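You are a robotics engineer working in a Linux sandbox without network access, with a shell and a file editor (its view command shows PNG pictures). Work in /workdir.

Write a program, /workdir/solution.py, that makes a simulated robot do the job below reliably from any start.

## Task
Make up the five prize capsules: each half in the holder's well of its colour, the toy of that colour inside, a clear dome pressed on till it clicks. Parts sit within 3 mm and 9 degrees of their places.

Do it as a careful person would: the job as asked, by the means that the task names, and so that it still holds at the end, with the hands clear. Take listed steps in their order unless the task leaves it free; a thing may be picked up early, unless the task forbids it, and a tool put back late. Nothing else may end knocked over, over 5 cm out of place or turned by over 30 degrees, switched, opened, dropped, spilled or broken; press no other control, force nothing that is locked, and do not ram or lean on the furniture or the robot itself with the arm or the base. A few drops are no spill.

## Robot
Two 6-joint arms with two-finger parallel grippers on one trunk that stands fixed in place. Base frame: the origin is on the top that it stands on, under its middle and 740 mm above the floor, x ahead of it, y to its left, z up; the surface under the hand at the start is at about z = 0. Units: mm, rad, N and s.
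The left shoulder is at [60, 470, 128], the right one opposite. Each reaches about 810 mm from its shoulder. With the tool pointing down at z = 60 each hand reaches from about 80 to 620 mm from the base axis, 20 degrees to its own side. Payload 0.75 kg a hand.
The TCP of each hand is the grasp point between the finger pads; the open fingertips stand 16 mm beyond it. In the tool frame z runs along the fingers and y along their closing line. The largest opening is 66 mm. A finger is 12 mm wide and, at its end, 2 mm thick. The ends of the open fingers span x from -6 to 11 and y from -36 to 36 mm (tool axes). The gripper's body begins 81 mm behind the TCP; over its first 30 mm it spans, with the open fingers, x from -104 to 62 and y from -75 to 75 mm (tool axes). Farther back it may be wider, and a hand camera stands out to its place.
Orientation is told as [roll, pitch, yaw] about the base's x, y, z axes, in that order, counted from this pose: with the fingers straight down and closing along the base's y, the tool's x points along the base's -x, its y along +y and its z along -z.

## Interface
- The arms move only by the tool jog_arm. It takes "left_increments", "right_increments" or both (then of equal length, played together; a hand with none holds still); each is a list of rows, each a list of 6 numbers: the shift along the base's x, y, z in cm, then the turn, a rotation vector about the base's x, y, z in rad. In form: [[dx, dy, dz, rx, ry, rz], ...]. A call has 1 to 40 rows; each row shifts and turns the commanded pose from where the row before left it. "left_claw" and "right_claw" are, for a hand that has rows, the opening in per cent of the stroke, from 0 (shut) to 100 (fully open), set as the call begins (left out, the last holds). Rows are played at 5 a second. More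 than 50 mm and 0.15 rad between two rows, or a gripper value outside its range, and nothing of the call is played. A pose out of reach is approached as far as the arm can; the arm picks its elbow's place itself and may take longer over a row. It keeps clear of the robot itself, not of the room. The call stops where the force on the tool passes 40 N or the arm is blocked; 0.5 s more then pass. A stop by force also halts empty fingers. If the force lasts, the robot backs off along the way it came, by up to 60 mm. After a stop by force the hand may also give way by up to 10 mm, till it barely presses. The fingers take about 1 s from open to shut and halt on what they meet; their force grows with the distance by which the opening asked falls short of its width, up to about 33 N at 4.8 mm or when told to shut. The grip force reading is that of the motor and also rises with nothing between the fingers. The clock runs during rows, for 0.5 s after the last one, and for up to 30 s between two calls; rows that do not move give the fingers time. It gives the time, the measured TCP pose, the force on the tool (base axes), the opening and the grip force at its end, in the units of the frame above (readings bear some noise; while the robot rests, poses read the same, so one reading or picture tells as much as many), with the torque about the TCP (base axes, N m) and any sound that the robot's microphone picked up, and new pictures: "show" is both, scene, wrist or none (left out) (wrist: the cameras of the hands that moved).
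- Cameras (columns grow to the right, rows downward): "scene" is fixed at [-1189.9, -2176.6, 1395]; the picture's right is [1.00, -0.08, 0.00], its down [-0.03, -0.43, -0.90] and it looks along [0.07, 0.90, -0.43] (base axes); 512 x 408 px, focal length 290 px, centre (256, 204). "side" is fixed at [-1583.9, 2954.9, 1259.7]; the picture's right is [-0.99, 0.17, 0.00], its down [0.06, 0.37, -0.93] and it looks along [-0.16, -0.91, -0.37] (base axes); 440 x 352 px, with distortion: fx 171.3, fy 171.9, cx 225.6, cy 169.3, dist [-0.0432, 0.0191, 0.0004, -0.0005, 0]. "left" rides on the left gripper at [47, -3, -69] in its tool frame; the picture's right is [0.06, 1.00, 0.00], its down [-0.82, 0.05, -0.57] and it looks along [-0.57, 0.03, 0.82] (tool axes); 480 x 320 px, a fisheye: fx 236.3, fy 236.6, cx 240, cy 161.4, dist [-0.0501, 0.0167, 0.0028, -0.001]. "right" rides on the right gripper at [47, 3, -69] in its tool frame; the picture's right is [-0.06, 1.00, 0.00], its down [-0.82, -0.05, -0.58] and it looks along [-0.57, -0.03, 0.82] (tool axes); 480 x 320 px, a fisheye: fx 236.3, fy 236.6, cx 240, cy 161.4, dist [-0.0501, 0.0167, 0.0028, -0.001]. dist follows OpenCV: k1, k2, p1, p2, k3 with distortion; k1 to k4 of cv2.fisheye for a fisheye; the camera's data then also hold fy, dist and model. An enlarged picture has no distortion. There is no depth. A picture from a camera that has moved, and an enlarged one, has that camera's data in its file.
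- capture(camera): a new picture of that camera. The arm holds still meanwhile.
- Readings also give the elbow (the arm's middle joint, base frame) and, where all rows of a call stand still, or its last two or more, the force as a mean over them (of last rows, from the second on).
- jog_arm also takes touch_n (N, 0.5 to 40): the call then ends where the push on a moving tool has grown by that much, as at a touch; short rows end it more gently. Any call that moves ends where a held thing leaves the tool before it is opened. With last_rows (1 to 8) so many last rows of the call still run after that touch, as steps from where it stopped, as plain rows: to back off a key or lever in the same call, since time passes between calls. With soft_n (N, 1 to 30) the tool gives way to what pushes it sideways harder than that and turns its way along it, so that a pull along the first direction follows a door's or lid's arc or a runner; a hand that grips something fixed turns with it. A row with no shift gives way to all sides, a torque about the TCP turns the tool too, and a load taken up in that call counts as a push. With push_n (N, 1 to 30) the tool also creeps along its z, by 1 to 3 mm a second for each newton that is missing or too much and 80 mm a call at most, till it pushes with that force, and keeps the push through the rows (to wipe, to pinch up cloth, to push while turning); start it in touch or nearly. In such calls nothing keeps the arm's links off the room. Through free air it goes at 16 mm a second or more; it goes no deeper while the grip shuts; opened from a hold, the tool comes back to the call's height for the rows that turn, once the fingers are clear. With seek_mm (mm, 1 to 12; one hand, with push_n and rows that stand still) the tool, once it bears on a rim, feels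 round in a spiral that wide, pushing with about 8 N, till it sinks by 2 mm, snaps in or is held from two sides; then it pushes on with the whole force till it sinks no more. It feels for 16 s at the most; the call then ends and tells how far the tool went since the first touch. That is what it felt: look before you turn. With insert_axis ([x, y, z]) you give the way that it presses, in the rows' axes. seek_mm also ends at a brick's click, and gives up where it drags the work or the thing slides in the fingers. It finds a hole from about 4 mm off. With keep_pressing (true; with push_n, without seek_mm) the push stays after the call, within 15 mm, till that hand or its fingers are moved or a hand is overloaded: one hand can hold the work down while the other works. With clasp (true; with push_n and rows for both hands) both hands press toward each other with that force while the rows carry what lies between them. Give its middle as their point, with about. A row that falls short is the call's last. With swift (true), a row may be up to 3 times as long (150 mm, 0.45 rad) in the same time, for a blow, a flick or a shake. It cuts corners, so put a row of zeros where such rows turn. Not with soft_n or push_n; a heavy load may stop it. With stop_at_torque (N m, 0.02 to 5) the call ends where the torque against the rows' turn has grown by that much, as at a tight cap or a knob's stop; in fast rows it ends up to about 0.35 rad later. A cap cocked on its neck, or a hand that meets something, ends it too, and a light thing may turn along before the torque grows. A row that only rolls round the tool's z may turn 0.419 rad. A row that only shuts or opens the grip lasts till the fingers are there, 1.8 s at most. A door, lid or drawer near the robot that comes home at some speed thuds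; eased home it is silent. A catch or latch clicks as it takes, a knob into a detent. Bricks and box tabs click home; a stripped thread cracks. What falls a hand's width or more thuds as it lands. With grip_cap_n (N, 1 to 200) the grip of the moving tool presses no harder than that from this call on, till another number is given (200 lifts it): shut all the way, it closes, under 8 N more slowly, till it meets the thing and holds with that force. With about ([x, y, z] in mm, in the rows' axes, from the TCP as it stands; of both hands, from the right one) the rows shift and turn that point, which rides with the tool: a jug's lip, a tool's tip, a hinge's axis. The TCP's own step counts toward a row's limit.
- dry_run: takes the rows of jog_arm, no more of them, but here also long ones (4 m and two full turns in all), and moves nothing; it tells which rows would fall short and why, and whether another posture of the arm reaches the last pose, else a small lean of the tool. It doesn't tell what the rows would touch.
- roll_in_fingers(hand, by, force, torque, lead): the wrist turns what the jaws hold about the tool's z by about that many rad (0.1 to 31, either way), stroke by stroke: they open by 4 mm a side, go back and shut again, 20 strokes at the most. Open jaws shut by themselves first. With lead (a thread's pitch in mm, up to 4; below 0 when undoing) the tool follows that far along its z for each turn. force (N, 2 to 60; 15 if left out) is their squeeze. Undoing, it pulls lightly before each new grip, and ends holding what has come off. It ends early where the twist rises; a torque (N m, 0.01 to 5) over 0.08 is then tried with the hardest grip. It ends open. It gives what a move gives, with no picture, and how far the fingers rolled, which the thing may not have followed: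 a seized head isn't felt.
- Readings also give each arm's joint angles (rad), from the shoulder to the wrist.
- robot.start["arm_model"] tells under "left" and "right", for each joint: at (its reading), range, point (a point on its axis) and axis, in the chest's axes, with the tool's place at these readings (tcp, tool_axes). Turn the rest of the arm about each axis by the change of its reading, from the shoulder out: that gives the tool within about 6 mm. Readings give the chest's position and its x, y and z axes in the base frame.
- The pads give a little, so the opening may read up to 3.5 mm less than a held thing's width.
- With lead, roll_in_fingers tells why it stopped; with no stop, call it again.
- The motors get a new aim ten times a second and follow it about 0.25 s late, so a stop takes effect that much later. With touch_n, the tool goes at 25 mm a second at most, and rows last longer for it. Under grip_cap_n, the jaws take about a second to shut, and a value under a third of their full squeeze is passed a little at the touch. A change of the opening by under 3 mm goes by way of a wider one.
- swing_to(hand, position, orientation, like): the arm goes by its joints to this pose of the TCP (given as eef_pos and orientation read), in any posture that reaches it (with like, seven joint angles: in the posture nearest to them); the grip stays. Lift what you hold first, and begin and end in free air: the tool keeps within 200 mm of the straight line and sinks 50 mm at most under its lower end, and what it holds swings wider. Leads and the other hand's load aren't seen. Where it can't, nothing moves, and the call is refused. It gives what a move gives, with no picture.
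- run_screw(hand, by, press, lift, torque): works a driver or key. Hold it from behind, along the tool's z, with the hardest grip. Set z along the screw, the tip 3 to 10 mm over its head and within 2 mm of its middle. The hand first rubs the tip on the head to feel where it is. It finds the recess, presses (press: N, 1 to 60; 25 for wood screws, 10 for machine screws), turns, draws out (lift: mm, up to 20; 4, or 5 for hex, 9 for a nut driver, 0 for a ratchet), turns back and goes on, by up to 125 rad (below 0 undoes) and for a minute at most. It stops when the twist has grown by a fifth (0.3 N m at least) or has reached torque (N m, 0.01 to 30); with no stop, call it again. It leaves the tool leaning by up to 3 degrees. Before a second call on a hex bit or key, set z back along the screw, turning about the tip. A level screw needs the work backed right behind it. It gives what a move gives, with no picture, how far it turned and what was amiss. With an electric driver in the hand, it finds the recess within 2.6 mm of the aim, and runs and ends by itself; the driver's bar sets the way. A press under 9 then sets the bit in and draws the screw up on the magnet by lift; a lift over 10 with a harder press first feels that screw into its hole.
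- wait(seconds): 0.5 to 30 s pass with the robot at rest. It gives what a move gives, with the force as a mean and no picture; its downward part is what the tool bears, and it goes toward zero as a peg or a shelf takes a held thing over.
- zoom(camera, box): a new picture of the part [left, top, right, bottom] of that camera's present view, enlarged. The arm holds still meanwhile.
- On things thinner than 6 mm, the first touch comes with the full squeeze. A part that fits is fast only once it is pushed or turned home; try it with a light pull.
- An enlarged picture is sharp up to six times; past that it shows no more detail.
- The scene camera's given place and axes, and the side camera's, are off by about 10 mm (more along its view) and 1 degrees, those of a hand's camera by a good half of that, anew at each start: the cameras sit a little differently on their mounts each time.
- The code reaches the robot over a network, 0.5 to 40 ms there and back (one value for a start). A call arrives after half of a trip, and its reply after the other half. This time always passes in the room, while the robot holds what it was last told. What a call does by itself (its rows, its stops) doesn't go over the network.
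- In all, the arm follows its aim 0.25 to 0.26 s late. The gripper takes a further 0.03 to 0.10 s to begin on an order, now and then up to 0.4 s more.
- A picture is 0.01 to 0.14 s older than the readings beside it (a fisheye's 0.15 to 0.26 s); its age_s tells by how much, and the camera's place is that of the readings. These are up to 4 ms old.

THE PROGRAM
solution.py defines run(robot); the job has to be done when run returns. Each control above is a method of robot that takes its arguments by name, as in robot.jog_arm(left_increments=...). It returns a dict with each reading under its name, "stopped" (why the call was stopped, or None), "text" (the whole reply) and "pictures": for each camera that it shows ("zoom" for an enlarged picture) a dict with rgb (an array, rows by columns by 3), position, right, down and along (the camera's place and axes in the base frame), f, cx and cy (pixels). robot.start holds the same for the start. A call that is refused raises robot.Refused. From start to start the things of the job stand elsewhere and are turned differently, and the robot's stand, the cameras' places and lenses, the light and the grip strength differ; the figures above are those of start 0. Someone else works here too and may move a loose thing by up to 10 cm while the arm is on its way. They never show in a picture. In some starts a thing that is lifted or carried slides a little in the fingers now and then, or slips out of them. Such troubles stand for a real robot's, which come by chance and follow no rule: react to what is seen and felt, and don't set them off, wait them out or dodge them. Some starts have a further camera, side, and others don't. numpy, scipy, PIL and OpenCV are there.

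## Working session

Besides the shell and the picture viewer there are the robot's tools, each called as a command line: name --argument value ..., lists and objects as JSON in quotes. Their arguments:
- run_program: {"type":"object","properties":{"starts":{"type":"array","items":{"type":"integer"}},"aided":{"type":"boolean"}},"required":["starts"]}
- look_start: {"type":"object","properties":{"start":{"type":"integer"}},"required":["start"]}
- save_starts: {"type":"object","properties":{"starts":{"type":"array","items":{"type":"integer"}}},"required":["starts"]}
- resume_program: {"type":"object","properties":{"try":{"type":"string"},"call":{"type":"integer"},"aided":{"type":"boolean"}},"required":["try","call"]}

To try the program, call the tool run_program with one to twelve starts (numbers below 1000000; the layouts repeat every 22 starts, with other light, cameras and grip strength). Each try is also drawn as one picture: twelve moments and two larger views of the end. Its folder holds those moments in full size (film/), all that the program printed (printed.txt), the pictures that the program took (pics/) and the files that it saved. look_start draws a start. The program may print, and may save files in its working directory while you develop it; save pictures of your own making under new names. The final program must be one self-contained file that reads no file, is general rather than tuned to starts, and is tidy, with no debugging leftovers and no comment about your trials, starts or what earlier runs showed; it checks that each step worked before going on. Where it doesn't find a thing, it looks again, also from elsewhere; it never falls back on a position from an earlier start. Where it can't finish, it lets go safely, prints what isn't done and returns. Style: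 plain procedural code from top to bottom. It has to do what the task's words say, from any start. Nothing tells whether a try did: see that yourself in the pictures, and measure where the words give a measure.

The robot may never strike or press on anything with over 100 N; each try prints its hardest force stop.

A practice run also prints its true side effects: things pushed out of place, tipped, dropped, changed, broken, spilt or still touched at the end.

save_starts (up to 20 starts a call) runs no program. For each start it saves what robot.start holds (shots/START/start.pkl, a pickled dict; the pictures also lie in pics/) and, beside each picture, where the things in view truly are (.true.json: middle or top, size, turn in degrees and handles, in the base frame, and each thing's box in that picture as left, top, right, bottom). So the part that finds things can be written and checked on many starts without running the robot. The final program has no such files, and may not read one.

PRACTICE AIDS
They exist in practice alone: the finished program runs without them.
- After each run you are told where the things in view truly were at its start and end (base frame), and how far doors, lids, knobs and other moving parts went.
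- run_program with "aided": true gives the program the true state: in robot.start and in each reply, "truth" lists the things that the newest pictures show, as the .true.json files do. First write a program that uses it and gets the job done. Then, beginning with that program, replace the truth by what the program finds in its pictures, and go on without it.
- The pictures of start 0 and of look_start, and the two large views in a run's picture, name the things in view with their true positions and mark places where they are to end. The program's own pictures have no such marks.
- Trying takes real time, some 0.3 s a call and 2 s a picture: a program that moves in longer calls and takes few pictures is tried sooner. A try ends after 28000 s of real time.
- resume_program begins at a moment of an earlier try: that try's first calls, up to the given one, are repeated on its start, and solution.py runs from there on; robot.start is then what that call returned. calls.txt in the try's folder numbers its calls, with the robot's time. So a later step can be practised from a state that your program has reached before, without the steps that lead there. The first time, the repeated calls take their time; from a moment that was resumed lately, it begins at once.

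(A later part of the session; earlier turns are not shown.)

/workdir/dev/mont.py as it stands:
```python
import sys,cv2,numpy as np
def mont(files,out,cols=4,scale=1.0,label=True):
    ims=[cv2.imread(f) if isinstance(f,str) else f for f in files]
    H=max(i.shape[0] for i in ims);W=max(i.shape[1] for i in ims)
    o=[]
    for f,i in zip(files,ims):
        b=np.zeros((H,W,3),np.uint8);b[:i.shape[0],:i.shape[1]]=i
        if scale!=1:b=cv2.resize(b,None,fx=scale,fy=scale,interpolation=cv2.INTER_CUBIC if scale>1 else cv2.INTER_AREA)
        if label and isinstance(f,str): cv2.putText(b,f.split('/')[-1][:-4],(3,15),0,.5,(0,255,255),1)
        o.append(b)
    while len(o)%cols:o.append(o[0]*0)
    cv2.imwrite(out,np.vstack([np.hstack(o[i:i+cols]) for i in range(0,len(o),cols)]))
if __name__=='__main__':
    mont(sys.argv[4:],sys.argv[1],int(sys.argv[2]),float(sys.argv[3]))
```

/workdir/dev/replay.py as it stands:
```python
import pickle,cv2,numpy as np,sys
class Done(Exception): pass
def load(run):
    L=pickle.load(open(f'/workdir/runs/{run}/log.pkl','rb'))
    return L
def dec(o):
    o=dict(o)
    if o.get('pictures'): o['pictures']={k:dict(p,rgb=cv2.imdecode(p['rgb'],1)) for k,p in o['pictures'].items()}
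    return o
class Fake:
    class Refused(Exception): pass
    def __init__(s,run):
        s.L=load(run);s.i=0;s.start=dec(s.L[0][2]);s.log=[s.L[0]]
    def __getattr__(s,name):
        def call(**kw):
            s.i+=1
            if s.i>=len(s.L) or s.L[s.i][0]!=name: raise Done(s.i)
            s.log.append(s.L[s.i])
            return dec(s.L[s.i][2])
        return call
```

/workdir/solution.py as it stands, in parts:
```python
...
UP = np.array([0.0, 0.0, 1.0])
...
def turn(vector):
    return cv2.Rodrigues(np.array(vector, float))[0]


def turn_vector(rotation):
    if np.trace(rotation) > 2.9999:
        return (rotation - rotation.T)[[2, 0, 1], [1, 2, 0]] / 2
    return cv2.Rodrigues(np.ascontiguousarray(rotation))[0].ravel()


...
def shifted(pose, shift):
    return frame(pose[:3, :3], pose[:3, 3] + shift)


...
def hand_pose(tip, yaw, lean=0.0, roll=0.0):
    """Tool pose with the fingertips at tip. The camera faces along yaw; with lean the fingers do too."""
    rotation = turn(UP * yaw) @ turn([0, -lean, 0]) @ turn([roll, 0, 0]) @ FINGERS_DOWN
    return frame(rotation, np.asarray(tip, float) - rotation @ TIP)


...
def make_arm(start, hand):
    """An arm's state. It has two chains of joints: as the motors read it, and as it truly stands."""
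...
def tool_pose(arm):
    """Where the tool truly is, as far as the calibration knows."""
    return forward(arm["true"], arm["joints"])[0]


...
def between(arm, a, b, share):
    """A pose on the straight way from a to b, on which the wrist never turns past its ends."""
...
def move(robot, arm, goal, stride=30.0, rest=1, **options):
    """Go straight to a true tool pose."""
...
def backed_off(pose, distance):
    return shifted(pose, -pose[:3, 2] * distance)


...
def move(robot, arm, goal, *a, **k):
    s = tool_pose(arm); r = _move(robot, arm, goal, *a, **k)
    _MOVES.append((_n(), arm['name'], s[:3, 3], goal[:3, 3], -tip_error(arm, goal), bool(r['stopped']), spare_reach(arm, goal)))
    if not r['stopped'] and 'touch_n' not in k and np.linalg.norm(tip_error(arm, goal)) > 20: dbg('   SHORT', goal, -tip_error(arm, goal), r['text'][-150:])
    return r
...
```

```bash
cd /workdir/dev && cat src/50_parts.py src/60_map.py src/90_rec.py; cat build.sh; cat lib.py; cat sm dl; ls ../runs
```

```text
# ---------------------------------------------------------------- parts from close by

def edge_maps(view):
    """For eight directions, how clearly each pixel lies on an edge that faces that way (0 to 1)."""
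    image = np.log(balanced(view, 1.2) + 0.15)
    across, down = (cv2.Sobel(image, cv2.CV_32F, *order, ksize=3) / 8 for order in ((1, 0), (0, 1)))
    level = cv2.dilate(np.hypot(across, down).max(2), np.ones((5, 5))) + 0.008
    slopes = [np.abs(across * x + down * y).max(2) for x, y, _ in circle(16)[:8].astype(np.float32)]
    level[[0, -1]] = level[:, [0, -1]] = np.inf
    return np.array([np.maximum(slopes[way] - slopes[way - 4], 0) / level for way in range(8)])


def round_edges(view, pose, shape):
    """Points of a round part that show as edges, in its own frame, and the way that each edge faces."""
    local = inverse(view["camera"]) @ pose
    normals, points, angles = circle(64)[:, :2], [], []
    for profile in shape["walls"]:
        skin = np.vstack([circle(120) * radius + UP * height for radius, height in profile])
        points.append(skin[(pixels(view, carry(local, skin)) @ normals.T).argmax(0)])
        angles.append(np.arctan2(normals[:, 1], normals[:, 0]))
    for radius, height in shape["lines"]:
        points.append(circle(40) * radius + UP * height)
        spots = pixels(view, carry(local, points[-1]))
        tangent = np.roll(spots, -1, 0) - np.roll(spots, 1, 0)
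        angles.append(np.arctan2(tangent[:, 0], -tangent[:, 1]))
    return np.vstack(points), np.round(np.concatenate(angles) * 8 / np.pi).astype(int) % 8


def fit_round(view, shape, guess, play, axes=np.eye(3)):
    """Search round a guessed pose for the one that fits the edges best. Gives it and its score (0 to 1).

    play tells how far the part may be off, in mm: its rim turned about each of the axes, then shifted along them.
    """
    maps, to_camera, play = edge_maps(view), inverse(view["camera"]), np.array(play, float)
    per_mm = view["f"] / carry(to_camera, guess[:3, 3])[2]

    def placed(change):
        middle = carry(guess, UP * 12)
        rotation = turn(axes @ change[:3] / 25)
        return frame(rotation, middle + axes @ change[3:] - rotation @ middle) @ guess

    def best_near(change, counts, step, blurred, keep):
        points, ways = round_edges(view, placed(change), shape)
        spots = project(view, carry(placed(change), points))
        slopes = np.array([project(view, carry(placed(change + one), points)) - spots for one in np.eye(6)])
        grid = np.stack(np.meshgrid(*[np.arange(-n, n + 1) * step for n in counts]), -1).reshape(-1, 6)
        grid = grid[(np.abs(change + grid) <= play + 1e-6).all(1)]
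        trials = spots.astype(np.float32) + np.tensordot(grid.astype(np.float32), slopes.astype(np.float32), 1)
        trials = np.clip(trials + 0.5, 0, maps.shape[1] - 1).astype(np.int16)
        scores, found = blurred[ways, trials[..., 1], trials[..., 0]].mean(1), []
        while len(found) < keep and scores.max() > -1:
            best = scores.argmax()
            found.append((scores[best], change + grid[best]))
            scores[np.abs(grid - grid[best]).max(1) < 1.5 * step] = -1
        return found

    found = [(0.0, np.zeros(6))]
    for step, keep in ((1.6, 8), (0.8, 4), (0.4, 2), (0.2, 1)):
        size = 2 * int(0.6 * step * per_mm) + 1
        blurred = np.array([cv2.dilate(one, cv2.getStructuringElement(cv2.MORPH_ELLIPSE, (size, size)))
                            for one in maps])
        counts = (play / step).astype(int) if step > 1 else np.minimum(play / step, 2).astype(int)
        each_keeps = keep // len(found) or 1
        found = [each for _, change in found for each in best_near(change, counts, step, blurred, each_keeps)]
        found = sorted(found, key=lambda each: -each[0])[:keep]
    return placed(found[0][1]), float(found[0][0])


def colour_share(view, colour, points):
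    """The share of these points that show this colour."""
    return colour_masks(sample(balanced(view), project(view, points)[None]), 0.1)[colour].mean()


def plan_view(view, height):
    """For each pixel, the point that it shows at this height."""
    return on_plane(view, np.dstack(np.mgrid[0:VIEW_SIZE, 0:VIEW_SIZE][::-1]), height)


def toy_outline(view, colour, foot, play):
    """The ground plan of the toy of this colour that stands within play of foot, or None."""
    image, middle = balanced(view, 1.0), foot + UP * 10
    away = np.linalg.norm(plan_view(view, middle[2]) - middle, axis=2)
    masks = colour_masks(image, 0.1)
    own = masks.pop(colour)
    vivid = own | (image.min(2) < 0.55 * image.max(2)) & (image.max(2) > 0.5) & ~np.any(list(masks.values()), 0)
    vivid = cv2.morphologyEx((vivid & (away < 36)).astype(np.uint8), cv2.MORPH_OPEN, np.ones((3, 3)))
    count, labels = cv2.connectedComponents(cv2.dilate(vivid, np.ones((9, 9))))
    if count < 2:
        return None
    blob = (labels == 1 + np.bincount(labels[own & (away < 10 + play)], minlength=count)[1:].argmax()) & (vivid > 0)
    outline = on_plane(view, cv2.convexHull(np.argwhere(blob)[:, ::-1].astype(np.int32))[:, 0], middle[2])
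    sides = cv2.minAreaRect(outline[:, :2].astype(np.float32))[1]
    if own[blob].mean() < 0.4 or away[blob].min() > 10 + play or not 11 < min(sides) <= max(sides) < 46:
        return None
    # Seen slantwise, its height makes it look longer along the line of sight.
    sight = middle - view["camera"][:3, 3]
    way = unit(sight * [1, 1, 0])
    along = outline @ way
    excess = min(8 * np.linalg.norm(sight[:2]) / -sight[2] / np.ptp(along), 0.35)
    return outline - np.outer(along - (along.min() + along.max()) / 2, way) * excess - UP * 10


def line_of_eyes(view, foot):
    """The direction of the line through the frog's two white eyes, or None."""
    places, pale = plan_view(view, foot[2] + 15), balanced(view, 1.0).min(2)
    away = np.linalg.norm((places - foot)[..., :2], axis=2)
    eyes = (away < 15) & (pale > max(0.75 * pale[away < 15].max(initial=0), 1.3 * np.median(pale[away < 32])))
    eyes = cv2.morphologyEx(eyes.astype(np.uint8), cv2.MORPH_OPEN, np.ones((5, 5))) > 0
    if eyes.sum() < 20:
        return None
    spreads, axes = np.linalg.eigh(np.cov(places[eyes][:, :2].T))
    return np.arctan2(axes[1, 1], axes[0, 1]) if spreads[0] < 2.2 ** 2 and 2.8 ** 2 < spreads[1] < 6 ** 2 else None


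def toy_grips(view, colour, outline):
    """The yaws at which the hand can take a toy, each with a cost: across its back, but the frog from nose to tail."""
    flat = outline[:, :2].astype(np.float32)
    moments = cv2.moments(flat)
    yaw, crosswise = np.arctan2(2 * moments["mu11"], moments["mu20"] - moments["mu02"]) / 2, 20.0
    if TOYS[colour] == "die":
        yaw, crosswise = np.radians(cv2.minAreaRect(flat)[2]), 0.0
    elif TOYS[colour] == "frog":
        eyes = line_of_eyes(view, middle_of(outline, 0.0))
        yaw, crosswise = (yaw, 0.0) if eyes is None else (eyes, 15.0)
    return [(yaw, 0.0), (yaw + np.pi / 2, crosswise)]


def holds_toy(view, foot):
    """Whether edges show on the floor of the half that stands at foot; an empty one is smooth."""
    cells = np.moveaxis(np.mgrid[-12:12.1:0.4, -12:12.1:0.4, 0:1], 0, -1)[:, :, 0]
    spots = project(view, foot + cells + UP * 8)
    through = on_plane(view, spots, foot[2] + PART_SIZE["half"][1]) - foot
    seen = (np.linalg.norm(cells, axis=2) < 10.5) & (np.linalg.norm(through[..., :2], axis=2) < MOUTH_RADIUS - 4)
    image = np.log(np.nan_to_num(sample(balanced(view, 1.5), spots)).max(2) + 0.1)
    detail = np.abs(cv2.GaussianBlur(image, (0, 0), 1.2) - cv2.GaussianBlur(image, (0, 0), 2.8))
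    return seen.any() and np.percentile(detail[seen], 90) > 0.028


def middle_of(outline, yaw):
    """The middle of an outline's extent along and across this direction."""
    axes = turn(UP * yaw)
    local = outline @ axes
    return axes @ (local.min(0) + local.max(0)) / 2


# ---------------------------------------------------------------- what stands where

def is_table(image):
    top, bottom = image.max(-1), image.min(-1)
    return (top - bottom < 0.17 * top) & (bottom > 0.42) & (top < 1.55)


def top_view(view, height):
    """The picture laid on the map's grid at this height (nan where unseen), and how slantwise it sees each cell."""
    image = balanced(view)
    image[finger_mask(view) > 0] = np.nan
    eye = view["camera"][:3, 3]
    slant = np.linalg.norm(GRID[..., :2] - eye[:2], axis=2) / (eye[2] - height)
    top = sample(image, project(view, GRID + UP * height))
    top[slant > 1.8] = np.nan
    return top, slant


def on_holder(world, places, margin=0.0):
    return (np.abs(carry(inverse(world["holder"]), places)[..., :2]) < HOLDER_SIZE[:2] / 2 + margin).all(-1)


def find_coloured(view):
    """The halves and toys that stand free on the table in this view."""
    image, fingers, eye = balanced(view), finger_mask(view), view["camera"][:3, 3]
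    table, found = is_table(image), []
    for colour, mask in colour_masks(image, 0.05).items():
        mask = cv2.morphologyEx(mask.astype(np.uint8), cv2.MORPH_CLOSE, np.ones((3, 3)))
        for contour in cv2.findContours(mask, cv2.RETR_EXTERNAL, cv2.CHAIN_APPROX_NONE)[0]:
            spots = contour[:, 0]
            if len(spots) < 10 or spots.min() < 2 or spots.max() > 477 or fingers[spots[:, 1], spots[:, 0]].any():
                continue
            directions = rays(view, spots)
            place = on_plane(view, project(view, eye + 100 * unit(directions.mean(0))), 12.0)
            slant, distance = np.linalg.norm((place - eye)[:2]) / (eye[2] - 12), np.linalg.norm(place - eye)
            across = unit(np.cross(place - eye, view["camera"][:3, 1]))
            flat = np.c_[directions @ across, directions @ np.cross(unit(place - eye), across)] * distance
            size = np.sqrt(cv2.contourArea(cv2.convexHull(flat.astype(np.float32))) * 4 / np.pi)
            blob = cv2.fillConvexPoly(np.zeros_like(mask), cv2.convexHull(contour), 1)
            rim = cv2.dilate(blob, np.ones((11, 11))) - cv2.dilate(blob, np.ones((5, 5)))
            if slant < 1.5 and 12 < size < 68 and table[rim > 0].mean() > 0.55:
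                found.append((size, {"kind": "half" if size > 38 else "toy", "colour": colour,
                                     "place": place * [1, 1, 0], "doubt": distance * (1 + slant)}))
    parts = []
    for _, part in sorted(found, key=lambda each: -each[0]):
        if all(np.linalg.norm(part["place"] - other["place"]) > (32 if other["kind"] == "half" else 16)
               for other in parts):
            parts.append(part)
    return parts


def find_domes(view):
    """Discs of a dome's size that are lighter than the table on all sides."""
    top, slant = top_view(view, 10.0)
    grey = np.where(np.ptp(top, axis=2) < 0.17 * top.max(2), np.log(top.mean(2)), np.nan).astype(np.float32)

    def at(offset):
        return np.roll(grey, -np.round(offset / GRID_STEP).astype(int), (0, 1))

    steps = []
    for way in circle(16)[:, :2]:
        inner, outer = np.fmax(at(way * 15), at(way * 21)), at(way * 32)
        steps.append(inner - outer - np.fmax(outer - at(way * 42), 0))
    steps = np.sort(np.nan_to_num(np.clip(steps, -0.05, 0.12), nan=-0.02), 0)
    score = steps[:12].mean(0) * (slant < 1.1) * (cv2.medianBlur(np.nan_to_num(top.mean(2), nan=2.0), 5) < 1.7)
    score = cv2.GaussianBlur(score.astype(np.float32), (0, 0), 0.7)
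    peaks = np.argwhere((score > 0.035) & (score == cv2.dilate(score, np.ones((21, 21)))))
    return [{"kind": "dome", "colour": None, "place": GRID[i, j].copy(), "score": float(score[i, j]),
             "doubt": view["camera"][2, 3] * (1 + slant[i, j]) ** 2 * (0.1 / score[i, j]) ** 2} for i, j in peaks]


def note_parts(world, view):
    """Bring the list of loose parts up to date from a wide view."""
    for part in find_coloured(view) + find_domes(view):
        def apart(other):
            return np.linalg.norm((other["place"] - part["place"])[:2])

        if on_holder(world, part["place"], 5.0) or room_from_posts(part["place"][None], world["fixed"]) < 10:
            continue
        if part["kind"] == "dome" and any(apart(other) < 25 and part["score"] < min(other["score"] + 0.03, 0.08)
                                          for other in world["not domes"]):
            continue
        same = [known for known in world["parts"] if (known["kind"], known["colour"]) == (part["kind"], part["colour"])
                and (part["colour"] or apart(known) < 35)]
        if not same:
            world["parts"].append(part)
        elif part["doubt"] < same[0]["doubt"] or (part["colour"] and part["doubt"] < 450 and apart(same[0]) > 25):
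            same[0].update(part, grips=None)


def forget(world, part):
    world["parts"] = [known for known in world["parts"] if known is not part]


def map_tall_things(world, views):
    """Distance maps of whatever else covers the table, each with its slope: white cards lean away."""
    steepest, mosaic = np.full(GRID.shape[:2], 9.0), np.ones(GRID.shape, np.float32)
    for view in views:
        top, slant = top_view(view, 0.0)
        better = ~np.isnan(top[..., 0]) & (slant < steepest)
        steepest[better], mosaic[better] = slant[better], top[better]
    covered = ~is_table(mosaic) & ~on_holder(world, GRID, 25.0)
    for x, y, radius, _ in world["fixed"] + [(*part["place"][:2], 25, 0) for part in world["parts"]]:
        covered &= np.hypot(GRID[..., 0] - x, GRID[..., 1] - y) > radius + 15
    covered = cv2.morphologyEx(covered.astype(np.uint8), cv2.MORPH_CLOSE, np.ones((5, 5)))
    count, labels = cv2.connectedComponents(cv2.morphologyEx(covered, cv2.MORPH_OPEN, np.ones((5, 5))))
    masks = {0.0: np.zeros_like(covered), 0.33: np.zeros_like(covered)}
    for label in range(1, count):
        cells = labels == label
        if cells.sum() * GRID_STEP ** 2 > 70 ** 2:
            white = (mosaic[cells].min(1) > 1.3).mean() > 0.35
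            masks[0.33 if white else 0.0][cells] = 1
    return [(slope, GRID_STEP * (np.minimum(cv2.distanceTransform(1 - mask, cv2.DIST_L2, 5), 100)
                                 - cv2.distanceTransform(mask, cv2.DIST_L2, 5))) for slope, mask in masks.items()]


def room_from_posts(points, posts):
    """The least distance of points from upright cylinders (x, y, radius, top)."""
    posts = np.array(posts)
    aside = np.linalg.norm(points[:, None, :2] - posts[:, :2], axis=2) - posts[:, 2]
    return np.maximum(aside, points[:, 2:] - posts[:, 3]).min()


def capsule_top(world, well):
    done = world["wells"][well]
    return SEAT["dome"] + PART_SIZE["dome"][1] if "dome" in done else MOUTH_HEIGHT if done else HOLDER_SIZE[2]


def clearance(world, points, work=None):
    """How far these points stay from everything known, except from the place of work."""
    posts = [part["place"][[0, 1, 2, 2]] * [1, 1, 0, 1] + [0, 0, *PART_SIZE[part["kind"]]] for part in world["parts"]]
    posts += [(*carry(world["holder"], well_in_holder(well))[:2], 25.0, capsule_top(world, well))
              for well in range(5) if world["wells"][well]]
    posts = [post for post in posts if work is None or np.hypot(post[0] - work[0], post[1] - work[1]) > 20]
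    room = room_from_posts(points, posts + world["fixed"])
    if work is None or not on_holder(world, work):
        local = np.abs(carry(inverse(world["holder"]), points))
        room = min(room, (local - HOLDER_SIZE * [0.5, 0.5, 1]).max(1).min())
    for slope, distance in world["tall"]:
        cells = (points[:, :2] - np.outer(points[:, 2], [slope, 0]) - GRID[0, 0, :2]) / GRID_STEP
        cells = np.clip(cells.round().astype(int), 0, np.array(distance.shape) - 1)
        room = min(room, np.maximum(distance[cells[:, 0], cells[:, 1]], points[:, 2] - 280).min())
    return room




# ================= development recorder =================
import pickle as _pickle, time as _time, sys as _sys, traceback as _tb
class _Rec:
    def __init__(s, robot):
        s._r = robot; s.start = robot.start; s.Refused = robot.Refused; s.log = []
        s._add('start', {}, robot.start)
    def _add(s, name, kw, o):
        o2 = dict(o)
        if o.get('pictures'):
            o2['pictures'] = {k: dict(p, rgb=cv2.imencode('.png', p['rgb'], [cv2.IMWRITE_PNG_COMPRESSION, 1])[1]) for k, p in o['pictures'].items()}
        s.log.append((name, kw, o2))
        if o.get('stopped') or o.get('heard'): dbg('   !', str(o.get('stopped'))[:130], '| heard', o.get('heard'))
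    def __getattr__(s, name):
        def call(**kw):
            o = getattr(s._r, name)(**kw); s._add(name, kw, o); return o
        return call
_DBG = []
_REC = [None]
def _fmt(x):
    if isinstance(x, np.ndarray):
        if x.shape == (4, 4): return 'P' + _fmt(x[:3, 3]) + 'tilt%.1f' % np.degrees(np.arccos(min(1, abs(x[2, 2]))))
        return np.array2string(x, precision=1, suppress_small=True, max_line_width=200, separator=',').replace(' ', '') if x.size < 13 else 'arr%s' % (x.shape,)
    if isinstance(x, (float, np.floating)): return '%.2f' % x
    if isinstance(x, dict):
        if 'shoulder' in x: return x['name']
        if 'wells' in x or 'rgb' in x or 'walls' in x: return ''
        return '{' + ' '.join('%s=%s' % (k, _fmt(v)) for k, v in x.items() if k not in ('outline', 'grips')) + '}'
    if isinstance(x, (list, tuple)): return '(' + ' '.join(_fmt(v) for v in x) + ')'
    if hasattr(x, 'start'): return ''
    return str(x)
def _n(): return len(_REC[0].log) - 1 if _REC[0] else 0
def dbg(*a): _DBG.append('[%d] %s' % (_n(), ' '.join(_fmt(x) for x in a)))
def _trace(name, before=None, after=None):
    f = globals()[name]
    def g(*a, **k):
        if before: dbg(name, *before(*a, **k))
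        try: r = f(*a, **k)
        except Trouble as e:
            if before: dbg(name, 'TROUBLE', e)
            raise
        if after: dbg(name, '->', *after(r, *a, **k))
        return r
    globals()[name] = g
def _truth(place, name=''):
    for _, _, o in _REC[0].log[::-1]:
        if o.get('truth'): return [(t['name'][-4:], np.array(t['centre']), t['yaw'], t['tilt']) for t in o['truth'] if np.hypot(*(np.array(t['centre']) - place)[:2]) < 25 and 'holder' not in t['name']]
    return ''
def _set(r, *a):
    return [r['holder'], [np.degrees(arm['errors'][:8]) for arm in r['arms']], [len(arm['sightings']) for arm in r['arms']],
            '\n', [(p['kind'], p['colour'] or p['score'], p['place'][:2].round()) for p in r['parts']]]
_trace('set_up', after=_set)
_STATES, _FITS, _MOVES = {}, [], []
def _now():
    return [o['time'] for _, _, o in _REC[0].log if 'time' in o][-1]
def _fp(r, w, k, well):
    _STATES[_n()] = __import__('zlib').compress(_pickle.dumps(w), 1)
    return ['=========', k, w['order'][well], 't=%.0f' % _now()]
_trace('fit_part', _fp, lambda r, *a: ['DONE'])
def _fr(r, v, s, g, play, axes=np.eye(3)):
    _FITS.append((_n(), 'half' if s is SHAPES['half'] else 'dome', g, play, axes, r))
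    return [r[1], r[0], 'd', (r[0] - g)[:3, 3]]
_trace('plan_grip', after=lambda r, w, p, *a: [p['place'], r['arm'], 'lean %.2f roll %.2f' % (np.arcsin(abs(r['hold'][2, 0])), np.arcsin(r['hold'][1, 2])), 'twist %.2f' % wrap(r['yaw'] - bearing(r['arm'], p['place'])), r['direct'], r['cost']])
_trace('fit_round', after=_fr)
_trace('measure_part', after=lambda r, ro, arm, p, play: [r, p['place'], _truth(p['place'])])
_trace('visit_part', after=lambda r, *a: [r])
_trace('close_on', after=lambda r, ro, w, p, plan: [r, plan['arm']['gap']] + ([plan['arm']['held']['hold']] if r else []))
_trace('measure_held', after=lambda r, ro, arm: [r, arm['held']['hold']])
_trace('lower_to', after=lambda r, ro, arm, place, yaw: [held_foot(arm) - place])
_trace('press_down', after=lambda r, ro, arm, place, yaw, f: [f, tool_pose(arm) @ arm['held']['hold'], place])
_trace('seen_in_well', after=lambda r, ro, w, arm, well, foot, play: [r, foot, _truth(foot)])
_trace('put_down', lambda *a: [])
_trace('line_up', after=lambda r, *a: [r is not None])
_trace('review_well', lambda *a: [], lambda r, ro, w, well: [w['wells'][well]])
_trace('press_with_fingertips', lambda *a: [])
_trace('see_seat', after=lambda r, ro, w, arm, well: [r if r is None else r - seat_of(w, arm['held']['kind'], well)])
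_trace('held_outline', after=lambda r, *a: [r if r is None else np.sort(r[:, 0])[[0, -1]]])
_trace('settle', after=lambda r, ro, arm, goal, *a: [tip_error(arm, goal), 'spare %d' % spare_reach(arm, goal)])
_trace('look_round', lambda r, w, p, *a, **k: [p])
_trace('find_holder_again', lambda *a: [])
_move = move
def move(robot, arm, goal, *a, **k):
    s = tool_pose(arm); r = _move(robot, arm, goal, *a, **k)
    _MOVES.append((_n(), arm['name'], s[:3, 3], goal[:3, 3], -tip_error(arm, goal), bool(r['stopped']), spare_reach(arm, goal)))
    if not r['stopped'] and 'touch_n' not in k and np.linalg.norm(tip_error(arm, goal)) > 20: dbg('   SHORT', goal, -tip_error(arm, goal), r['text'][-150:])
    return r
_run = run
def run(robot):
    r = _REC[0] = _Rec(robot); t0 = _time.time(); c0 = _time.process_time()
    try:
        _run(r)
    except Exception:
        dbg(_tb.format_exc()); print('CRASH', _tb.format_exc()[-300:])
    finally:
        dbg('real', _time.time() - t0, 'cpu', _time.process_time() - c0)
        if type(robot).__name__ != 'Fake':
            _pickle.dump(r.log, open('log.pkl', 'wb')); _pickle.dump(_STATES, open('states.pkl', 'wb')); _pickle.dump(_FITS, open('fits.pkl', 'wb')); _pickle.dump(_MOVES, open('moves.pkl', 'wb')); open('dbg.txt', 'w').write('\n'.join(_DBG) + '\n')
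cd /workdir/dev
if [ "$1" = final ]; then cat src/[1-8]*.py > ../solution.py; else cat src/[1-8]*.py src/90_rec.py > ../solution.py; fi
python3 -m py_compile ../solution.py && echo built
import glob,sys,numpy as np
for _f in sorted(glob.glob('/workdir/dev/src/[1-8]*.py')):
    exec(compile(open(_f).read(),_f,'exec'))
from replay import *
from mont import mont
def dbg(*a):
    print(' '.join(np.array2string(x, precision=2, suppress_small=True, max_line_width=200) if isinstance(x, np.ndarray) else ('%.2f' % x if isinstance(x, float) else str(x)) for x in a))
np.set_printoptions(precision=2,suppress=True,linewidth=200)
def log_view(L,i,arms):
    """view for zoom entry i of a recorder log"""
    hand=L[i][1]['camera']; arm=[a for a in arms if a['name']==hand][0]
    j=i
    while hand+'_eef_pos' not in L[j][2]: j-=1
    a=dict(arm); take_readings(a,L[j][2]); p=dec(L[i][2])['pictures']['zoom']
    return place_view({"arm":arm,"joints":a["joints"],"gap":a["gap"],"rgb":p["rgb"],"f":p["f"],"centre":np.array([p["cx"],p["cy"]]),'truth':L[i][2].get('truth')})
def dots(o,uv,col=(0,0,0),r=8):
    for u in np.clip(uv,-3000,3000): cv2.circle(o,tuple(int(x) for x in (u*16).round()),r,col,-1,cv2.LINE_AA,4)
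    return o
import pickle,zlib
def state(run,call=None):
    S=pickle.load(open(f'/workdir/runs/{run}/states.pkl','rb'))
    W=S[min(S) if call is None else call]
    return pickle.loads(zlib.decompress(W)) if isinstance(W,bytes) else W
def sheet(ims,name='a',cols=4,size=320):
    ims=[cv2.resize(i,(size,size),interpolation=cv2.INTER_AREA) for i in ims]
    while len(ims)%cols: ims.append(ims[0]*0)
    cv2.imwrite(f'/workdir/v/{name}.png',np.vstack([np.hstack(ims[k:k+cols]) for k in range(0,len(ims),cols)])[...,::-1])
def pic(L,i,txt=''):
    im=dec(L[i][2])['pictures']['zoom']['rgb'].copy()
    cv2.putText(im,'%d %s'%(i,txt),(5,25),0,.9,(255,255,0),2); return im
_state=state
def state(run,call=None):
    W=_state(run,call)
    for a in W['arms']:
        if 'read' not in a:
            a['read']={k:a[k] for k in ('at','points','axes','tool')}; a['given mount']=a['given_mount']
            m=inverse(a['given_mount'])@a['mount']; a['errors']=np.r_[a['offsets'],np.zeros(6),turn_vector(m[:3,:3]),m[:3,3]]
            a['true'],a['mount']=corrected(a,a['errors']); W['old']=True
    return W
#!/bin/bash
# summary of anything unusual in runs
for r in "$@"; do echo "== $(basename $r)"; awk '/=========/{k=$4" "$5; sub(/^\[/,"",$1)} /TROUBLE|SHORT|close_on -> False|visit_part -> False|line_up -> False|find_holder|press_with|review_well ->|measure_held -> False|see_seat -> None|Traceback/{l=$0; sub(/^\[[0-9]+\] */,"",l); sub(/fit_part TROUBLE/,"T:",l); sub(/ P\[.*/,"",l); gsub(/ -> /,">",l); if(k!=p){printf "%s  %s:",(p?"\n":""),k; p=k}; printf " %s%s",$1,substr(l,1,34)} /!.*(passed|blocked|left the)/{printf " %s!%s",$1,substr($0,index($0,"):")+2,25)} END{if(p)print ""}' $r/dbg.txt | cut -c1-${W:-420}; done
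#!/bin/bash
awk -v a=$2 -v b=$3 '{n=substr($1,2)+0; if($1 ~ /^\[[0-9]+\]$/ && n>=a && n<=b) print}' /workdir/runs/$1/dbg.txt | cut -c1-${4:-170}
003_start0
004_start22
005_start0
005_start13
005_start5
006_start22
007_start22
008_start22
009_start22
010_start22
011_start22
012_start22
013_start22
014_start22
015_start1
015_start2
015_start3
015_start4
016_start10
016_start11
016_start12
016_start5
016_start6
016_start7
016_start8
016_start9
017_start10
017_start11
017_start14
017_start15
017_start16
017_start17
017_start18
017_start19
017_start20
017_start21
017_start7
017_start9
```

```bash
cd /workdir/dev && cat mkres.py edit.py; ./dl 017_start14 0 2000 150 | grep -n -i -E "SHORT|=====|plan_grip|close_on|TROUBLE" | head -40; grep -n dry ../runs/*/calls.txt | head -3; ls exp*.py
```

```text
"""python3 mkres.py RUN CALL [experiment.py] : build a solution.py that resumes with the world saved at that call"""
import sys,pickle,zlib,base64,glob,os,numpy as np
run,call=sys.argv[1],int(sys.argv[2])
W=pickle.load(open(f'/workdir/runs/{run}/states.pkl','rb'))[call]
if isinstance(W,bytes): W=pickle.loads(zlib.decompress(W))
W['tall']=[(s,d.astype(np.float16)) for s,d in W['tall']]
src=''.join(open(f).read() for f in sorted(glob.glob('/workdir/dev/src/[1-8]*.py')))
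src+='''

import pickle as _p, zlib as _z, base64 as _b
def set_up(robot, arms):
    w=_p.loads(_z.decompress(_b.b64decode(%r)))
    w['tall']=[(s,d.astype(np.float32)) for s,d in w['tall']]
    for a,b in zip(arms,w['arms']): a.update(b)
    w['arms']=arms
    for a in arms: a.setdefault('wide',WIDE); a.setdefault('lost',None)
    for k,v in (('not domes',[]),): w.setdefault(k,v)
    return w
WIDE={'f':181.8,'centre':np.array([239.8,242.9])}
_make_arm=make_arm
def make_arm(start,hand): return {}
''' % base64.b64encode(zlib.compress(pickle.dumps(W)))
if len(sys.argv)>3: src+=open(sys.argv[3]).read()
src+=open('/workdir/dev/src/90_rec.py').read()
open('/workdir/solution.py','w').write(src); print(len(src))
import re
def sub(fn,a,b,n=1):
    fn='/workdir/dev/src/'+[f for f in __import__('os').listdir('/workdir/dev/src') if f.startswith(fn)][0]
    s=open(fn).read(); assert s.count(a)>=1,(fn,a)
    if n==1: assert s.count(a)==1,(fn,a,s.count(a))
    open(fn,'w').write(s.replace(a,b))
def func(name,new):
    import glob
    for fn in glob.glob('/workdir/dev/src/[1-8]*.py'):
        s=open(fn).read(); m=re.search(r'^def %s\(.*?(?=^\n\n|\Z)'%name,s,re.S|re.M)
        if m:
            open(fn,'w').write(s[:m.start()]+new.strip('\n')+'\n'+s[m.end():] if new else s[:m.start()]+s[m.end()+2:]); return
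    raise Exception(name)
2:[64] fit_part ========= half red t=93
3:[64] plan_grip -> [475.5,-44.7,0.] right lean 0.21 roll 0.00 twist 0.00 False 9.86
7:[67] plan_grip -> [474.2,-45.9,-1.2] right lean 0.21 roll 0.00 twist 0.00 False 9.74
11:[76] close_on -> True 47.00 P[9.1,0.,34.4]tilt12.2
18:[86] plan_grip -> [150.,0.,0.] left lean 0.00 roll 0.00 twist 0.00 True 0.00
22:[91] plan_grip -> [149.8,-2.1,-1.2] left lean 0.00 roll 0.00 twist 0.00 True 0.00
26:[100] close_on -> True 48.10 P[4.6,0.,32.1]tilt0.9
38:[121] fit_part ========= half yellow t=172
39:[121] plan_grip -> [372.5,-330.1,0.] right lean 0.00 roll 0.00 twist 0.00 False 8.00
43:[126] plan_grip -> [374.5,-331.6,0.] right lean 0.00 roll 0.00 twist 0.00 False 8.00
47:[134] close_on -> True 47.90 P[2.2,0.,31.7]tilt0.4
53:[144] plan_grip -> [130.,-20.,0.] left lean 0.00 roll 0.00 twist 0.00 True 0.00
57:[149] plan_grip -> [130.,-21.7,-1.2] left lean 0.00 roll 0.00 twist 0.00 True 0.00
61:[157] close_on -> True 47.70 P[3.6,0.,30.1]tilt0.9
74:[171] fit_part ========= half green t=244
75:[171] plan_grip -> [136.9,359.3,0.] left lean 0.00 roll 0.00 twist 0.00 True 5.14
79:[174] plan_grip -> [139.,356.6,-1.] left lean 0.00 roll 0.00 twist 0.00 True 1.22
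81:[184] close_on -> False 65.50
82:[184] plan_grip -> [139.,356.6,-1.] left lean 0.00 roll 0.00 twist 0.00 True 4.22
86:[187] plan_grip -> [139.,356.6,-1.4] left lean 0.00 roll 0.00 twist 0.00 True 4.22
88:[197] close_on -> False 65.50
89:[197] plan_grip -> [139.,356.6,-1.4] left lean 0.00 roll 0.00 twist -0.60 True 4.70
93:[200] plan_grip -> [138.6,356.2,-1.4] left lean 0.00 roll 0.00 twist -0.60 True 4.57
95:[210] close_on -> False 65.50
96:[210] plan_grip -> [138.6,356.2,-1.4] left lean 0.00 roll 0.00 twist 0.60 True 4.57
100:[213] plan_grip -> [139.2,356.4,-1.] left lean 0.00 roll 0.00 twist 0.60 True 4.35
101:[214]    SHORT P[141.5,355.5,63.]tilt0.0 [-0.7,1.2,23.8] nts allow a turn about the tool's z of: [1.396, 0.0]
102:[215]    SHORT P[141.5,355.5,54.]tilt0.0 [-0.8,1.2,32.7] nts allow a turn about the tool's z of: [1.396, 0.0]
103:[217]    SHORT P[141.5,355.5,33.5]tilt0.0 [-0.8,1.3,53.1] nts allow a turn about the tool's z of: [1.396, 0.0]
104:[218]    SHORT P[141.5,355.5,33.5]tilt0.0 [-0.9,1.4,53.] nts allow a turn about the tool's z of: [1.396, 0.0]
105:[219]    SHORT P[141.5,355.5,33.5]tilt0.0 [-0.8,1.8,53.2] nts allow a turn about the tool's z of: [1.396, 0.0]
106:[220]    SHORT P[141.5,355.5,33.5]tilt0.0 [-0.8,2.,53.2] nts allow a turn about the tool's z of: [1.396, 0.0]
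107:[221]    SHORT P[141.5,355.5,33.5]tilt0.0 [-0.9,1.9,53.1] nts allow a turn about the tool's z of: [1.396, 0.0]
109:[223] close_on -> False 65.50
110:[223] plan_grip -> [139.2,356.4,-1.] left lean 0.00 roll 0.00 twist 0.00 True 7.03
114:[226] plan_grip -> [139.,356.4,-0.8] left lean 0.00 roll 0.00 twist 0.00 True 7.10
116:[236] close_on -> False 65.50
117:[236] plan_grip -> [139.,356.4,-0.8] left lean 0.00 roll 0.00 twist -0.60 True 7.49
121:[239] plan_grip -> [138.6,356.4,-1.2] left lean 0.00 roll 0.00 twist -0.60 True 7.79
123:[249] close_on -> False 65.50ls: cannot access 'exp*.py': No such file or directory
```

```bash
cd /workdir/dev && cat > t40.py <<'EOF'
exec(open('lib.py').read())
L=load('017_start14')
n=0
for i,(name,kw,o) in enumerate(L):
    t=o.get('text','')
    if "robot's body" in t and n<3:
        print(i,t[:900]); n+=1
print(L[0][2]['arm_model']['left'])
EOF
python3 t40.py
```

```text
177 time: 251.1
left_eef_pos: [128.7, 346.2, 47.9]
left_orientation: [-0.107, 0.002, -0.845]
left_wrist_force: [0.3, 0.5, 2.0]
left_moment: [0.05, 0.09, -0.01]
left_finger_gap: 65.5
left_grip_force: 0.0
left_joint angles: [0.913, -0.565, 0.0, 2.726, 0.127, 0.981, -0.003]
left_elbow: [-7.0, 557.1, 412.9]
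left hand out of reach, approached as far as the arm can: row 4 (row 4: the arm would meet the robot's body; short by 5.0 mm and 0.0 rad)
right_eef_pos: [253.5, -468.3, 258.0]
right_orientation: [0.035, -0.028, 0.038]
right_wrist_force: [-0.3, 0.3, -0.5]
right_moment: [0.02, -0.02, -0.03]
right_finger_gap: 65.7
right_grip_force: 0.0
right_joint angles: [-0.028, -0.559, 0.0, 1.984, 0.037, 1.691, -0.063]
right_elbow: [-48.0, -466.9, 414.1]
left joints allow a turn about the tool's z of: [0.524, 0.0]
chest position: [0.1, 0.0, 127.9]
chest axes: [[1.0, 0.0, 0.0], [0.0, 1.0, 0.0], [0.0, 0.0, 1.0]
178 time: 251.9
left_eef_pos: [128.6, 346.4, 47.7]
left_orientation: [-0.107, 0.002, -0.845]
left_wrist_force: [-0.3, 0.8, 2.6]
left_moment: [0.08, 0.13, 0.0]
left_finger_gap: 65.5
left_grip_force: 0.1
left_joint angles: [0.913, -0.565, 0.0, 2.726, 0.127, 0.979, -0.003]
left_elbow: [-7.0, 557.1, 412.9]
left hand out of reach, approached as far as the arm can: row 1 (row 1: the arm would meet the robot's body; short by 5.0 mm and 0.0 rad)
right_eef_pos: [253.5, -468.3, 258.0]
right_orientation: [0.035, -0.028, 0.038]
right_wrist_force: [0.4, -0.8, 0.0]
right_moment: [0.01, -0.01, -0.02]
right_finger_gap: 65.7
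right_grip_force: 0.0
right_joint angles: [-0.028, -0.559, 0.0, 1.983, 0.037, 1.691, -0.063]
right_elbow: [-48.0, -466.9, 414.1]
left joints allow a turn about the tool's z of: [0.524, 0.0]
chest position: [0.1, 0.0, 127.9]
chest axes: [[1.0, 0.0, 0.0], [0.0, 1.0, 0.0], [0.0, 0.0, 1.0]]
179 time: 252.6
left_eef_pos: [128.5, 346.5, 47.6]
left_orientation: [-0.107, 0.002, -0.845]
left_wrist_force: [-0.6, 0.1, 2.6]
left_moment: [0.08, 0.08, -0.01]
left_finger_gap: 65.5
left_grip_force: 0.1
left_joint angles: [0.915, -0.565, 0.0, 2.726, 0.127, 0.979, -0.003]
left_elbow: [-7.0, 557.1, 412.9]
left hand out of reach, approached as far as the arm can: row 1 (row 1: the arm would meet the robot's body; short by 6.0 mm and 0.0 rad)
right_eef_pos: [253.5, -468.3, 258.0]
right_orientation: [0.035, -0.028, 0.038]
right_wrist_force: [-1.0, 0.5, 0.9]
right_moment: [0.01, 0.0, 0.01]
right_finger_gap: 65.7
right_grip_force: 0.1
right_joint angles: [-0.028, -0.559, 0.0, 1.983, 0.037, 1.691, -0.063]
right_elbow: [-48.0, -466.9, 414.1]
left joints allow a turn about the tool's z of: [0.524, 0.0]
chest position: [0.1, 0.0, 127.9]
chest axes: [[1.0, 0.0, 0.0], [0.0, 1.0, 0.0], [0.0, 0.0, 1.0]]
{'at': [0.87092, 0.08779, 0.0, 1.31563, 0.00087, 1.75283, 0.86551], 'range': [[-3.05433, 3.05433], [-1.81514, 1.22173], [0.0, 0.0], [0.03491, 3.10669], [-3.05433, 3.05433], [-1.8326, 2.19911], [-3.05433, 3.05433]], 'point': [[60.0, 470.0, -48.0], [60.0, 470.0, 0.0], [60.0, 470.0, 0.0], [115.1, 404.5, 293.7], [242.2, 253.7, 327.0], [305.7, 178.2, 343.7], [304.6, 179.4, 238.9]], 'axis': [[0.0, 0.0, -1.0], [0.7649, 0.6441, 0.0], [0.0, 0.0, 0.0], [0.7649, 0.6441, 0.0], [-0.6351, 0.7542, -0.1667], [0.765, 0.644, -0.0009], [0.01, -0.0106, 0.9999]], 'slides': [False, False, False, False, False, False, False],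 'tcp': [303.8, 180.4, 143.9], 'tool_axes': [[-0.9999, 0.0047, 0.0093], [0.0048, 0.9999, 0.0105], [-0.0092, 0.0105, -0.9999]]}
```

```bash
cd /workdir/dev && cat > e_dry.py <<'EOF'

def run(robot):
    arm = make_arm(robot.start, "left")
    move(robot, arm, hand_pose([260, 300, 150], -0.7), rest=3)
    def ok(goal, show=False):
        a = tool_pose(arm); rows=[]
        for b in [shifted(goal, UP*0) if False else backed_off(goal, 70), goal]:
            for s in (0.25,0.5,0.75,1.0):
                pass
            a0=a
            for s in (0.25,0.5,0.75,1.0):
                c=between(arm,a0,b,s)
                rows.append(np.r_[(c[:3,3]-a[:3,3])/10, turn_vector(c[:3,:3]@a[:3,:3].T)].tolist()); a=c
        r = robot.dry_run(left_increments=rows)
        if show: print(r.keys(), r['text'][:700])
        return r['text']
    ok(hand_pose([139,356,17],-0.97), True)
    ok(hand_pose([239,256,17],-0.97), True)
    out={}
    for head in (-0.97, 0.0, -1.7):
      for lean in (0,-0.15,-0.3):
        for twist in ((0,0.4,0.8,1.2,1.6,2.4) if head==-0.97 else (0,1.2)):
            lo,hi=70,230
            while hi-lo>5:
                d=(lo+hi)/2
                t=ok(hand_pose(arm['shoulder']*[1,1,0]+turn(UP*head)@[d,0,0]+UP*5, head+twist, lean))
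                if 'short' in t and ('body' in t or 'limit' in t or 'reach' in t) and 'row' in t: lo=d; why=t
                else: hi=d
            print(head,lean,twist,hi, why[:110].replace('\n',' ') if twist==0 else '')
EOF
cat src/[1-8]*.py e_dry.py > ../solution.py
```

```text
(no output)
```

run_program --starts '[14]'

```text
start 14: the program ran to its end; ended at 8 s after 153 calls; force stops 0; side effects: none; picture: runs/018_start14/film.png
truly, at the start (base frame, mm): capsule holder middle [278.0, 74.0, 14.0], turned -93.0 degrees; capsule half middle [475.0, -48.0, 16.0], turned -57.0 degrees; toy car middle [375.0, 69.0, 9.0], turned 7.0 degrees; capsule half middle [375.0, -333.0, 16.0], turned 1.0 degrees; toy duck middle [506.0, 70.0, 11.0], turned -14.0 degrees; capsule half middle [139.0, 355.0, 16.0], turned 49.0 degrees; toy frog middle [391.0, -99.0, 9.0], turned -88.0 degrees; capsule half middle [103.0, 183.0, 16.0], turned 81.0 degrees; toy die middle [380.0, -45.0, 10.0], turned 47.0 degrees; capsule half middle [344.0, 381.0, 16.0], turned 107.0 degrees; toy pig middle [166.0, 111.0, 10.0], turned -165.0 degrees; capsule dome middle [505.0, -207.0, 13.0], turned -16.0 degrees; capsule dome middle [175.0, -105.0, 13.0], turned 10.0 degrees; capsule dome middle [429.0, 422.0, 13.0], turned -177.0 degrees; capsule dome middle [394.0, 300.0, 13.0], turned 69.0 degrees; leaflet middle [669.0, 70.0, 133.0], turned -90.0 degrees
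truly, at the end (base frame, mm): capsule holder middle [278.0, 74.0, 14.0], turned -93.0 degrees; capsule half middle [475.0, -48.0, 16.0], turned -57.0 degrees; toy car middle [375.0, 69.0, 9.0], turned 7.0 degrees; capsule half middle [375.0, -333.0, 16.0], turned 1.0 degrees; toy duck middle [506.0, 70.0, 11.0], turned -14.0 degrees; capsule half middle [139.0, 355.0, 16.0], turned 49.0 degrees; toy frog middle [391.0, -99.0, 9.0], turned -88.0 degrees; capsule half middle [103.0, 183.0, 16.0], turned 81.0 degrees; toy die middle [380.0, -45.0, 10.0], turned 47.0 degrees; capsule half middle [344.0, 381.0, 16.0], turned 107.0 degrees; toy pig middle [166.0, 111.0, 10.0], turned -165.0 degrees; capsule dome middle [505.0, -207.0, 13.0], turned -16.0 degrees; capsule dome middle [175.0, -105.0, 13.0], turned 10.0 degrees; capsule dome middle [429.0, 422.0, 13.0], turned -177.0 degrees; capsule dome middle [394.0, 300.0, 13.0], turned 69.0 degrees; leaflet middle [669.0, 70.0, 133.0], turned -90.0 degrees
dict_keys(['stopped', 'text', 'every row is in reach', 'pictures']) every row is in reach
dict_keys(['stopped', 'text', 'every row is in reach', 'pictures']) every row is in reach
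-0.97 0 0 140.0 left hand would fall short: row 8 (row 8: the arm would meet the robot's body; short by 13.0 mm and 0.0 rad; n
-0.97 0 0.4 160.0 
-0.97 0 0.8 180.0 
-0.97 0 1.2 180.0 
-0.97 0 1.6 175.0 
-0.97 0 2.4 165.0 
-0.97 -0.15 0 130.0 left hand would fall short: row 8 (row 8: the arm would meet the robot's body; short by 10.0 mm and 0.0 rad; n
-0.97 -0.15 0.4 150.0 
-0.97 -0.15 0.8 170.0 
-0.97 -0.15 1.2 175.0 
-0.97 -0.15 1.6 175.0 
-0.97 -0.15 2.4 180.0 
-0.97 -0.3 0 120.0 left hand would fall short: row 8 (row 8: the arm would meet the robot's body; short by 5.0 mm and 0.0 rad; no
-0.97 -0.3 0.4 135.0 
-0.97 -0.3 0.8 160.0 
-0.97 -0.3 1.2 175.0 
-0.97 -0.3 1.6 175.0 
-0.97 -0.3 2.4 190.0 
0.0 0 0 140.0 left hand would fall short: row 8 (row 8: the arm would meet the robot's body; short by 15.0 mm and 0.0 rad; n
0.0 0 1.2 175.0 
0.0 -0.15 0 130.0 left hand would fall short: row 8 (row 8: the arm would meet the robot's body; short by 10.0 mm and 0.0 rad; n
0.0 -0.15 1.2 175.0 
0.0 -0.3 0 120.0 left hand would fall short: row 8 (row 8: the arm would meet the robot's body; short by 5.0 mm and 0.0 rad; no
0.0 -0.3 1.2 170.0 
-1.7 0 0 135.0 left hand would fall short: row 7, 8 (row 7: the arm would meet the robot's body; short by 3.0 mm and 0.0 rad;
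-1.7 0 1.2 180.0 
-1.7 -0.15 0 125.0 left hand would fall short: row 8 (row 8: the arm would meet the robot's body; short by 14.0 mm and 0.0 rad; n
-1.7 -0.15 1.2 175.0 
-1.7 -0.3 0 115.0 left hand would fall short: row 8 (row 8: the arm would meet the robot's body; short by 16.0 mm and 0.0 rad; n
-1.7 -0.3 1.2 165.0
```

```bash
cd /workdir/dev && ./dl 017_start15 318 350 190; python3 t30.py 017_start15 336 348; cat t30.py
```

```text
[321] fit_round -> 0.57 P[274.7,39.1,10.8]tilt0.6 d [1.5,-0.7,-0.4]
[321] seen_in_well -> (half toy) [273.2,39.8,11.2] ((half [276.,34.,28.] 157.00 0) (frog [275.,36.,25.] -19.00 0))
[321] fit_part -> DONE
[321] fit_part ========= toy blue t=447
[321] plan_grip -> [138.6,67.1,0.] right lean 0.00 roll 0.00 twist 0.00 True 0.00
[324] measure_part -> True [140.7,66.6,0.] (( die [141.,63.,10.] -68.00 0))
[324] visit_part -> True
[324] plan_grip -> [140.7,66.6,0.] right lean 0.00 roll 0.00 twist 0.51 True 0.25
[329] settle -> [-0.2,0.2,0.3] spare 39
[331] measure_part -> True [138.2,68.7,0.] (( die [141.,63.,10.] -68.00 0))
[332] close_on -> True 18.10 P[2.2,0.,28.4]tilt0.4
[333] held_outline -> [-10.,14.8]
[337] held_outline -> [-9.9,14.8]
[337] measure_held -> True P[2.2,0.,28.4]tilt0.4
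[338] fit_round -> 0.52 P[284.2,-26.1,11.]tilt0.0 d [-0.8,0.4,-1.]
[338] see_seat -> [-0.8,0.4,-1.]
[339] line_up -> True
[342] settle -> [-0.5,-0.,-1.5] spare 75
[342] lower_to -> [0.5,0.1,1.5]
[343]    ! stopped in row 13 (right hand): the force on the tool changed by as much as was asked; the commanded pose now lies on the row's li | heard None
[343] press_down -> 7.00 P[283.,-30.3,23.8]tilt0.3 [284.2,-26.1,23.9]
[348] fit_round -> 0.26 P[283.9,-26.4,9.8]tilt4.6 d [-0.2,-0.2,-1.2]
[348] seen_in_well -> () [284.2,-26.1,11.] ((half [286.,-29.,89.] 142.00 0) ( die [286.,-30.,87.] -117.00 0))
[348] fit_part TROUBLE it does not sit in its place
[348] review_well
[350] fit_round -> 0.52 P[284.7,-27.5,14.2]tilt4.6 d [-0.2,-1.,2.2]
[350] seen_in_well -> () [285.,-26.5,12.] ()
336 r 13 [189.  -71.8  -8.5   0.2   0.  -47.3] {} tip [330.1  -3.8  86.3] F [-3.2, -6.4, -0.9] gap 18.1 q  [(' die', [331.0, -7.0, 83.0], 1)] 
337 zoom
338 zoom
339 r 3 [-48.7 -22.9  -5.2   0.7   1.2   0.5] {} tip [285.  -23.5  72. ] F [2.4, 7.3, 0.2] gap 18.1 q  [('half', [285.0, -31.0, 28.0], 0), (' die', [286.0, -27.0, 69.0], 0)] 
340 r 2 [ 1.2 -4.6 -2.7  0.6 -0.2 -0.6] {} tip [284.1 -28.1  70.2] F [2.5, 6.5, 0.0] gap 18.1 q  [('half', [285.0, -31.0, 28.0], 0), (' die', [285.0, -32.0, 67.0], 1)] 
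341 r 3 [ -1.5   3.6 -13.7  -0.5   0.2   0.5] {} tip [283.3 -24.8  68.4] F [-0.2, 1.0, 2.5] gap 18.1 q  [('half', [285.0, -31.0, 28.0], 0), (' die', [284.0, -28.0, 65.0], 1)] 
342 r 4 [  2.9  -2.4 -10.   -1.1   0.4   0. ] {} tip [284.5 -26.4  58.9] F [-0.5, -2.1, 0.3] gap 18.1 q  [('half', [285.0, -31.0, 28.0], 0), (' die', [286.0, -30.0, 56.0], 1)] 
343 r 13 [ -2.1  -2.6 -27.1  -0.6   0.2   0.4] {'touch_n': 7.0} tip [282.8 -30.6  36.2] F [0.3, -2.0, -1.4] gap 18.1 q  [('half', [285.0, -32.0, 28.0], 1), (' die', [284.0, -34.0, 33.0], 0)] stopped in row 13 (right hand): the force on the t
344 r 3 [0. 0. 0. 0. 0. 0.] {'ht_claw': 32.9} tip [283.1 -30.2  36.2] F [0.5, 2.4, -0.7] gap 18.6 q  [('half', [285.0, -31.0, 28.0], 1), (' die', [284.0, -34.0, 33.0], 0)] 
345 r 4 [ 1.   1.8 18.5  0.7 -0.4 -0. ] {} tip [283.  -30.7  42.5] F [0.3, 1.4, -3.3] gap 18.6 q  [('half', [285.0, -31.0, 35.0], 0), (' die', [284.0, -34.0, 39.0], 0)] 
346 r 8 [ 0.4 -0.3 50.6  0.  -0.1 -0.2] {'ht_claw': 23.8} tip [283.7 -27.9  95. ] F [0.8, 1.3, -3.1] gap 18.1 q  [('half', [286.0, -29.0, 87.0], 0), (' die', [285.0, -31.0, 91.0], 0)] 
347 r 4 [0. 0. 0. 0. 0. 0.] {'ht_claw': 69.7} tip [284.3 -27.5  97. ] F [1.6, 4.6, -1.8] gap 19.4 q  [('half', [286.0, -29.0, 89.0], 0), (' die', [286.0, -30.0, 87.0], 0)] 
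348 zoom
exec(open('lib.py').read())
run,a,b=sys.argv[1],int(sys.argv[2]),int(sys.argv[3])
L=load(run); arms=state(run)['arms']
for i in range(a,b+1):
    n,kw,o=L[i]
    if n!='jog_arm': print(i,n); continue
    h='left' if 'left_increments' in kw else 'right'
    arm=[x for x in arms if x['name']==h][0]; take_readings(arm,o)
    r=np.array(kw[h+'_increments'])
    print(i,h[0],len(r),(r.sum(0)*[10,10,10,57,57,57]).round(1),{k[-7:]:round(v,1) for k,v in kw.items() if 'incr' not in k},'tip',carry(tool_pose(arm),TIP).round(1),'F',o[h+'_wrist_force'],'gap',o[h+'_finger_gap'],'q',arm['joints'].round(2) if len(sys.argv)>4 else '',[(t['name'][-4:],t['centre'],t['tilt']) for t in (o.get('truth') or []) if 'holder' not in t['name'] and np.hypot(*(t['centre']-carry(tool_pose(arm),TIP))[:2])<22],str(o['stopped'])[:50] if o['stopped'] else '')
```

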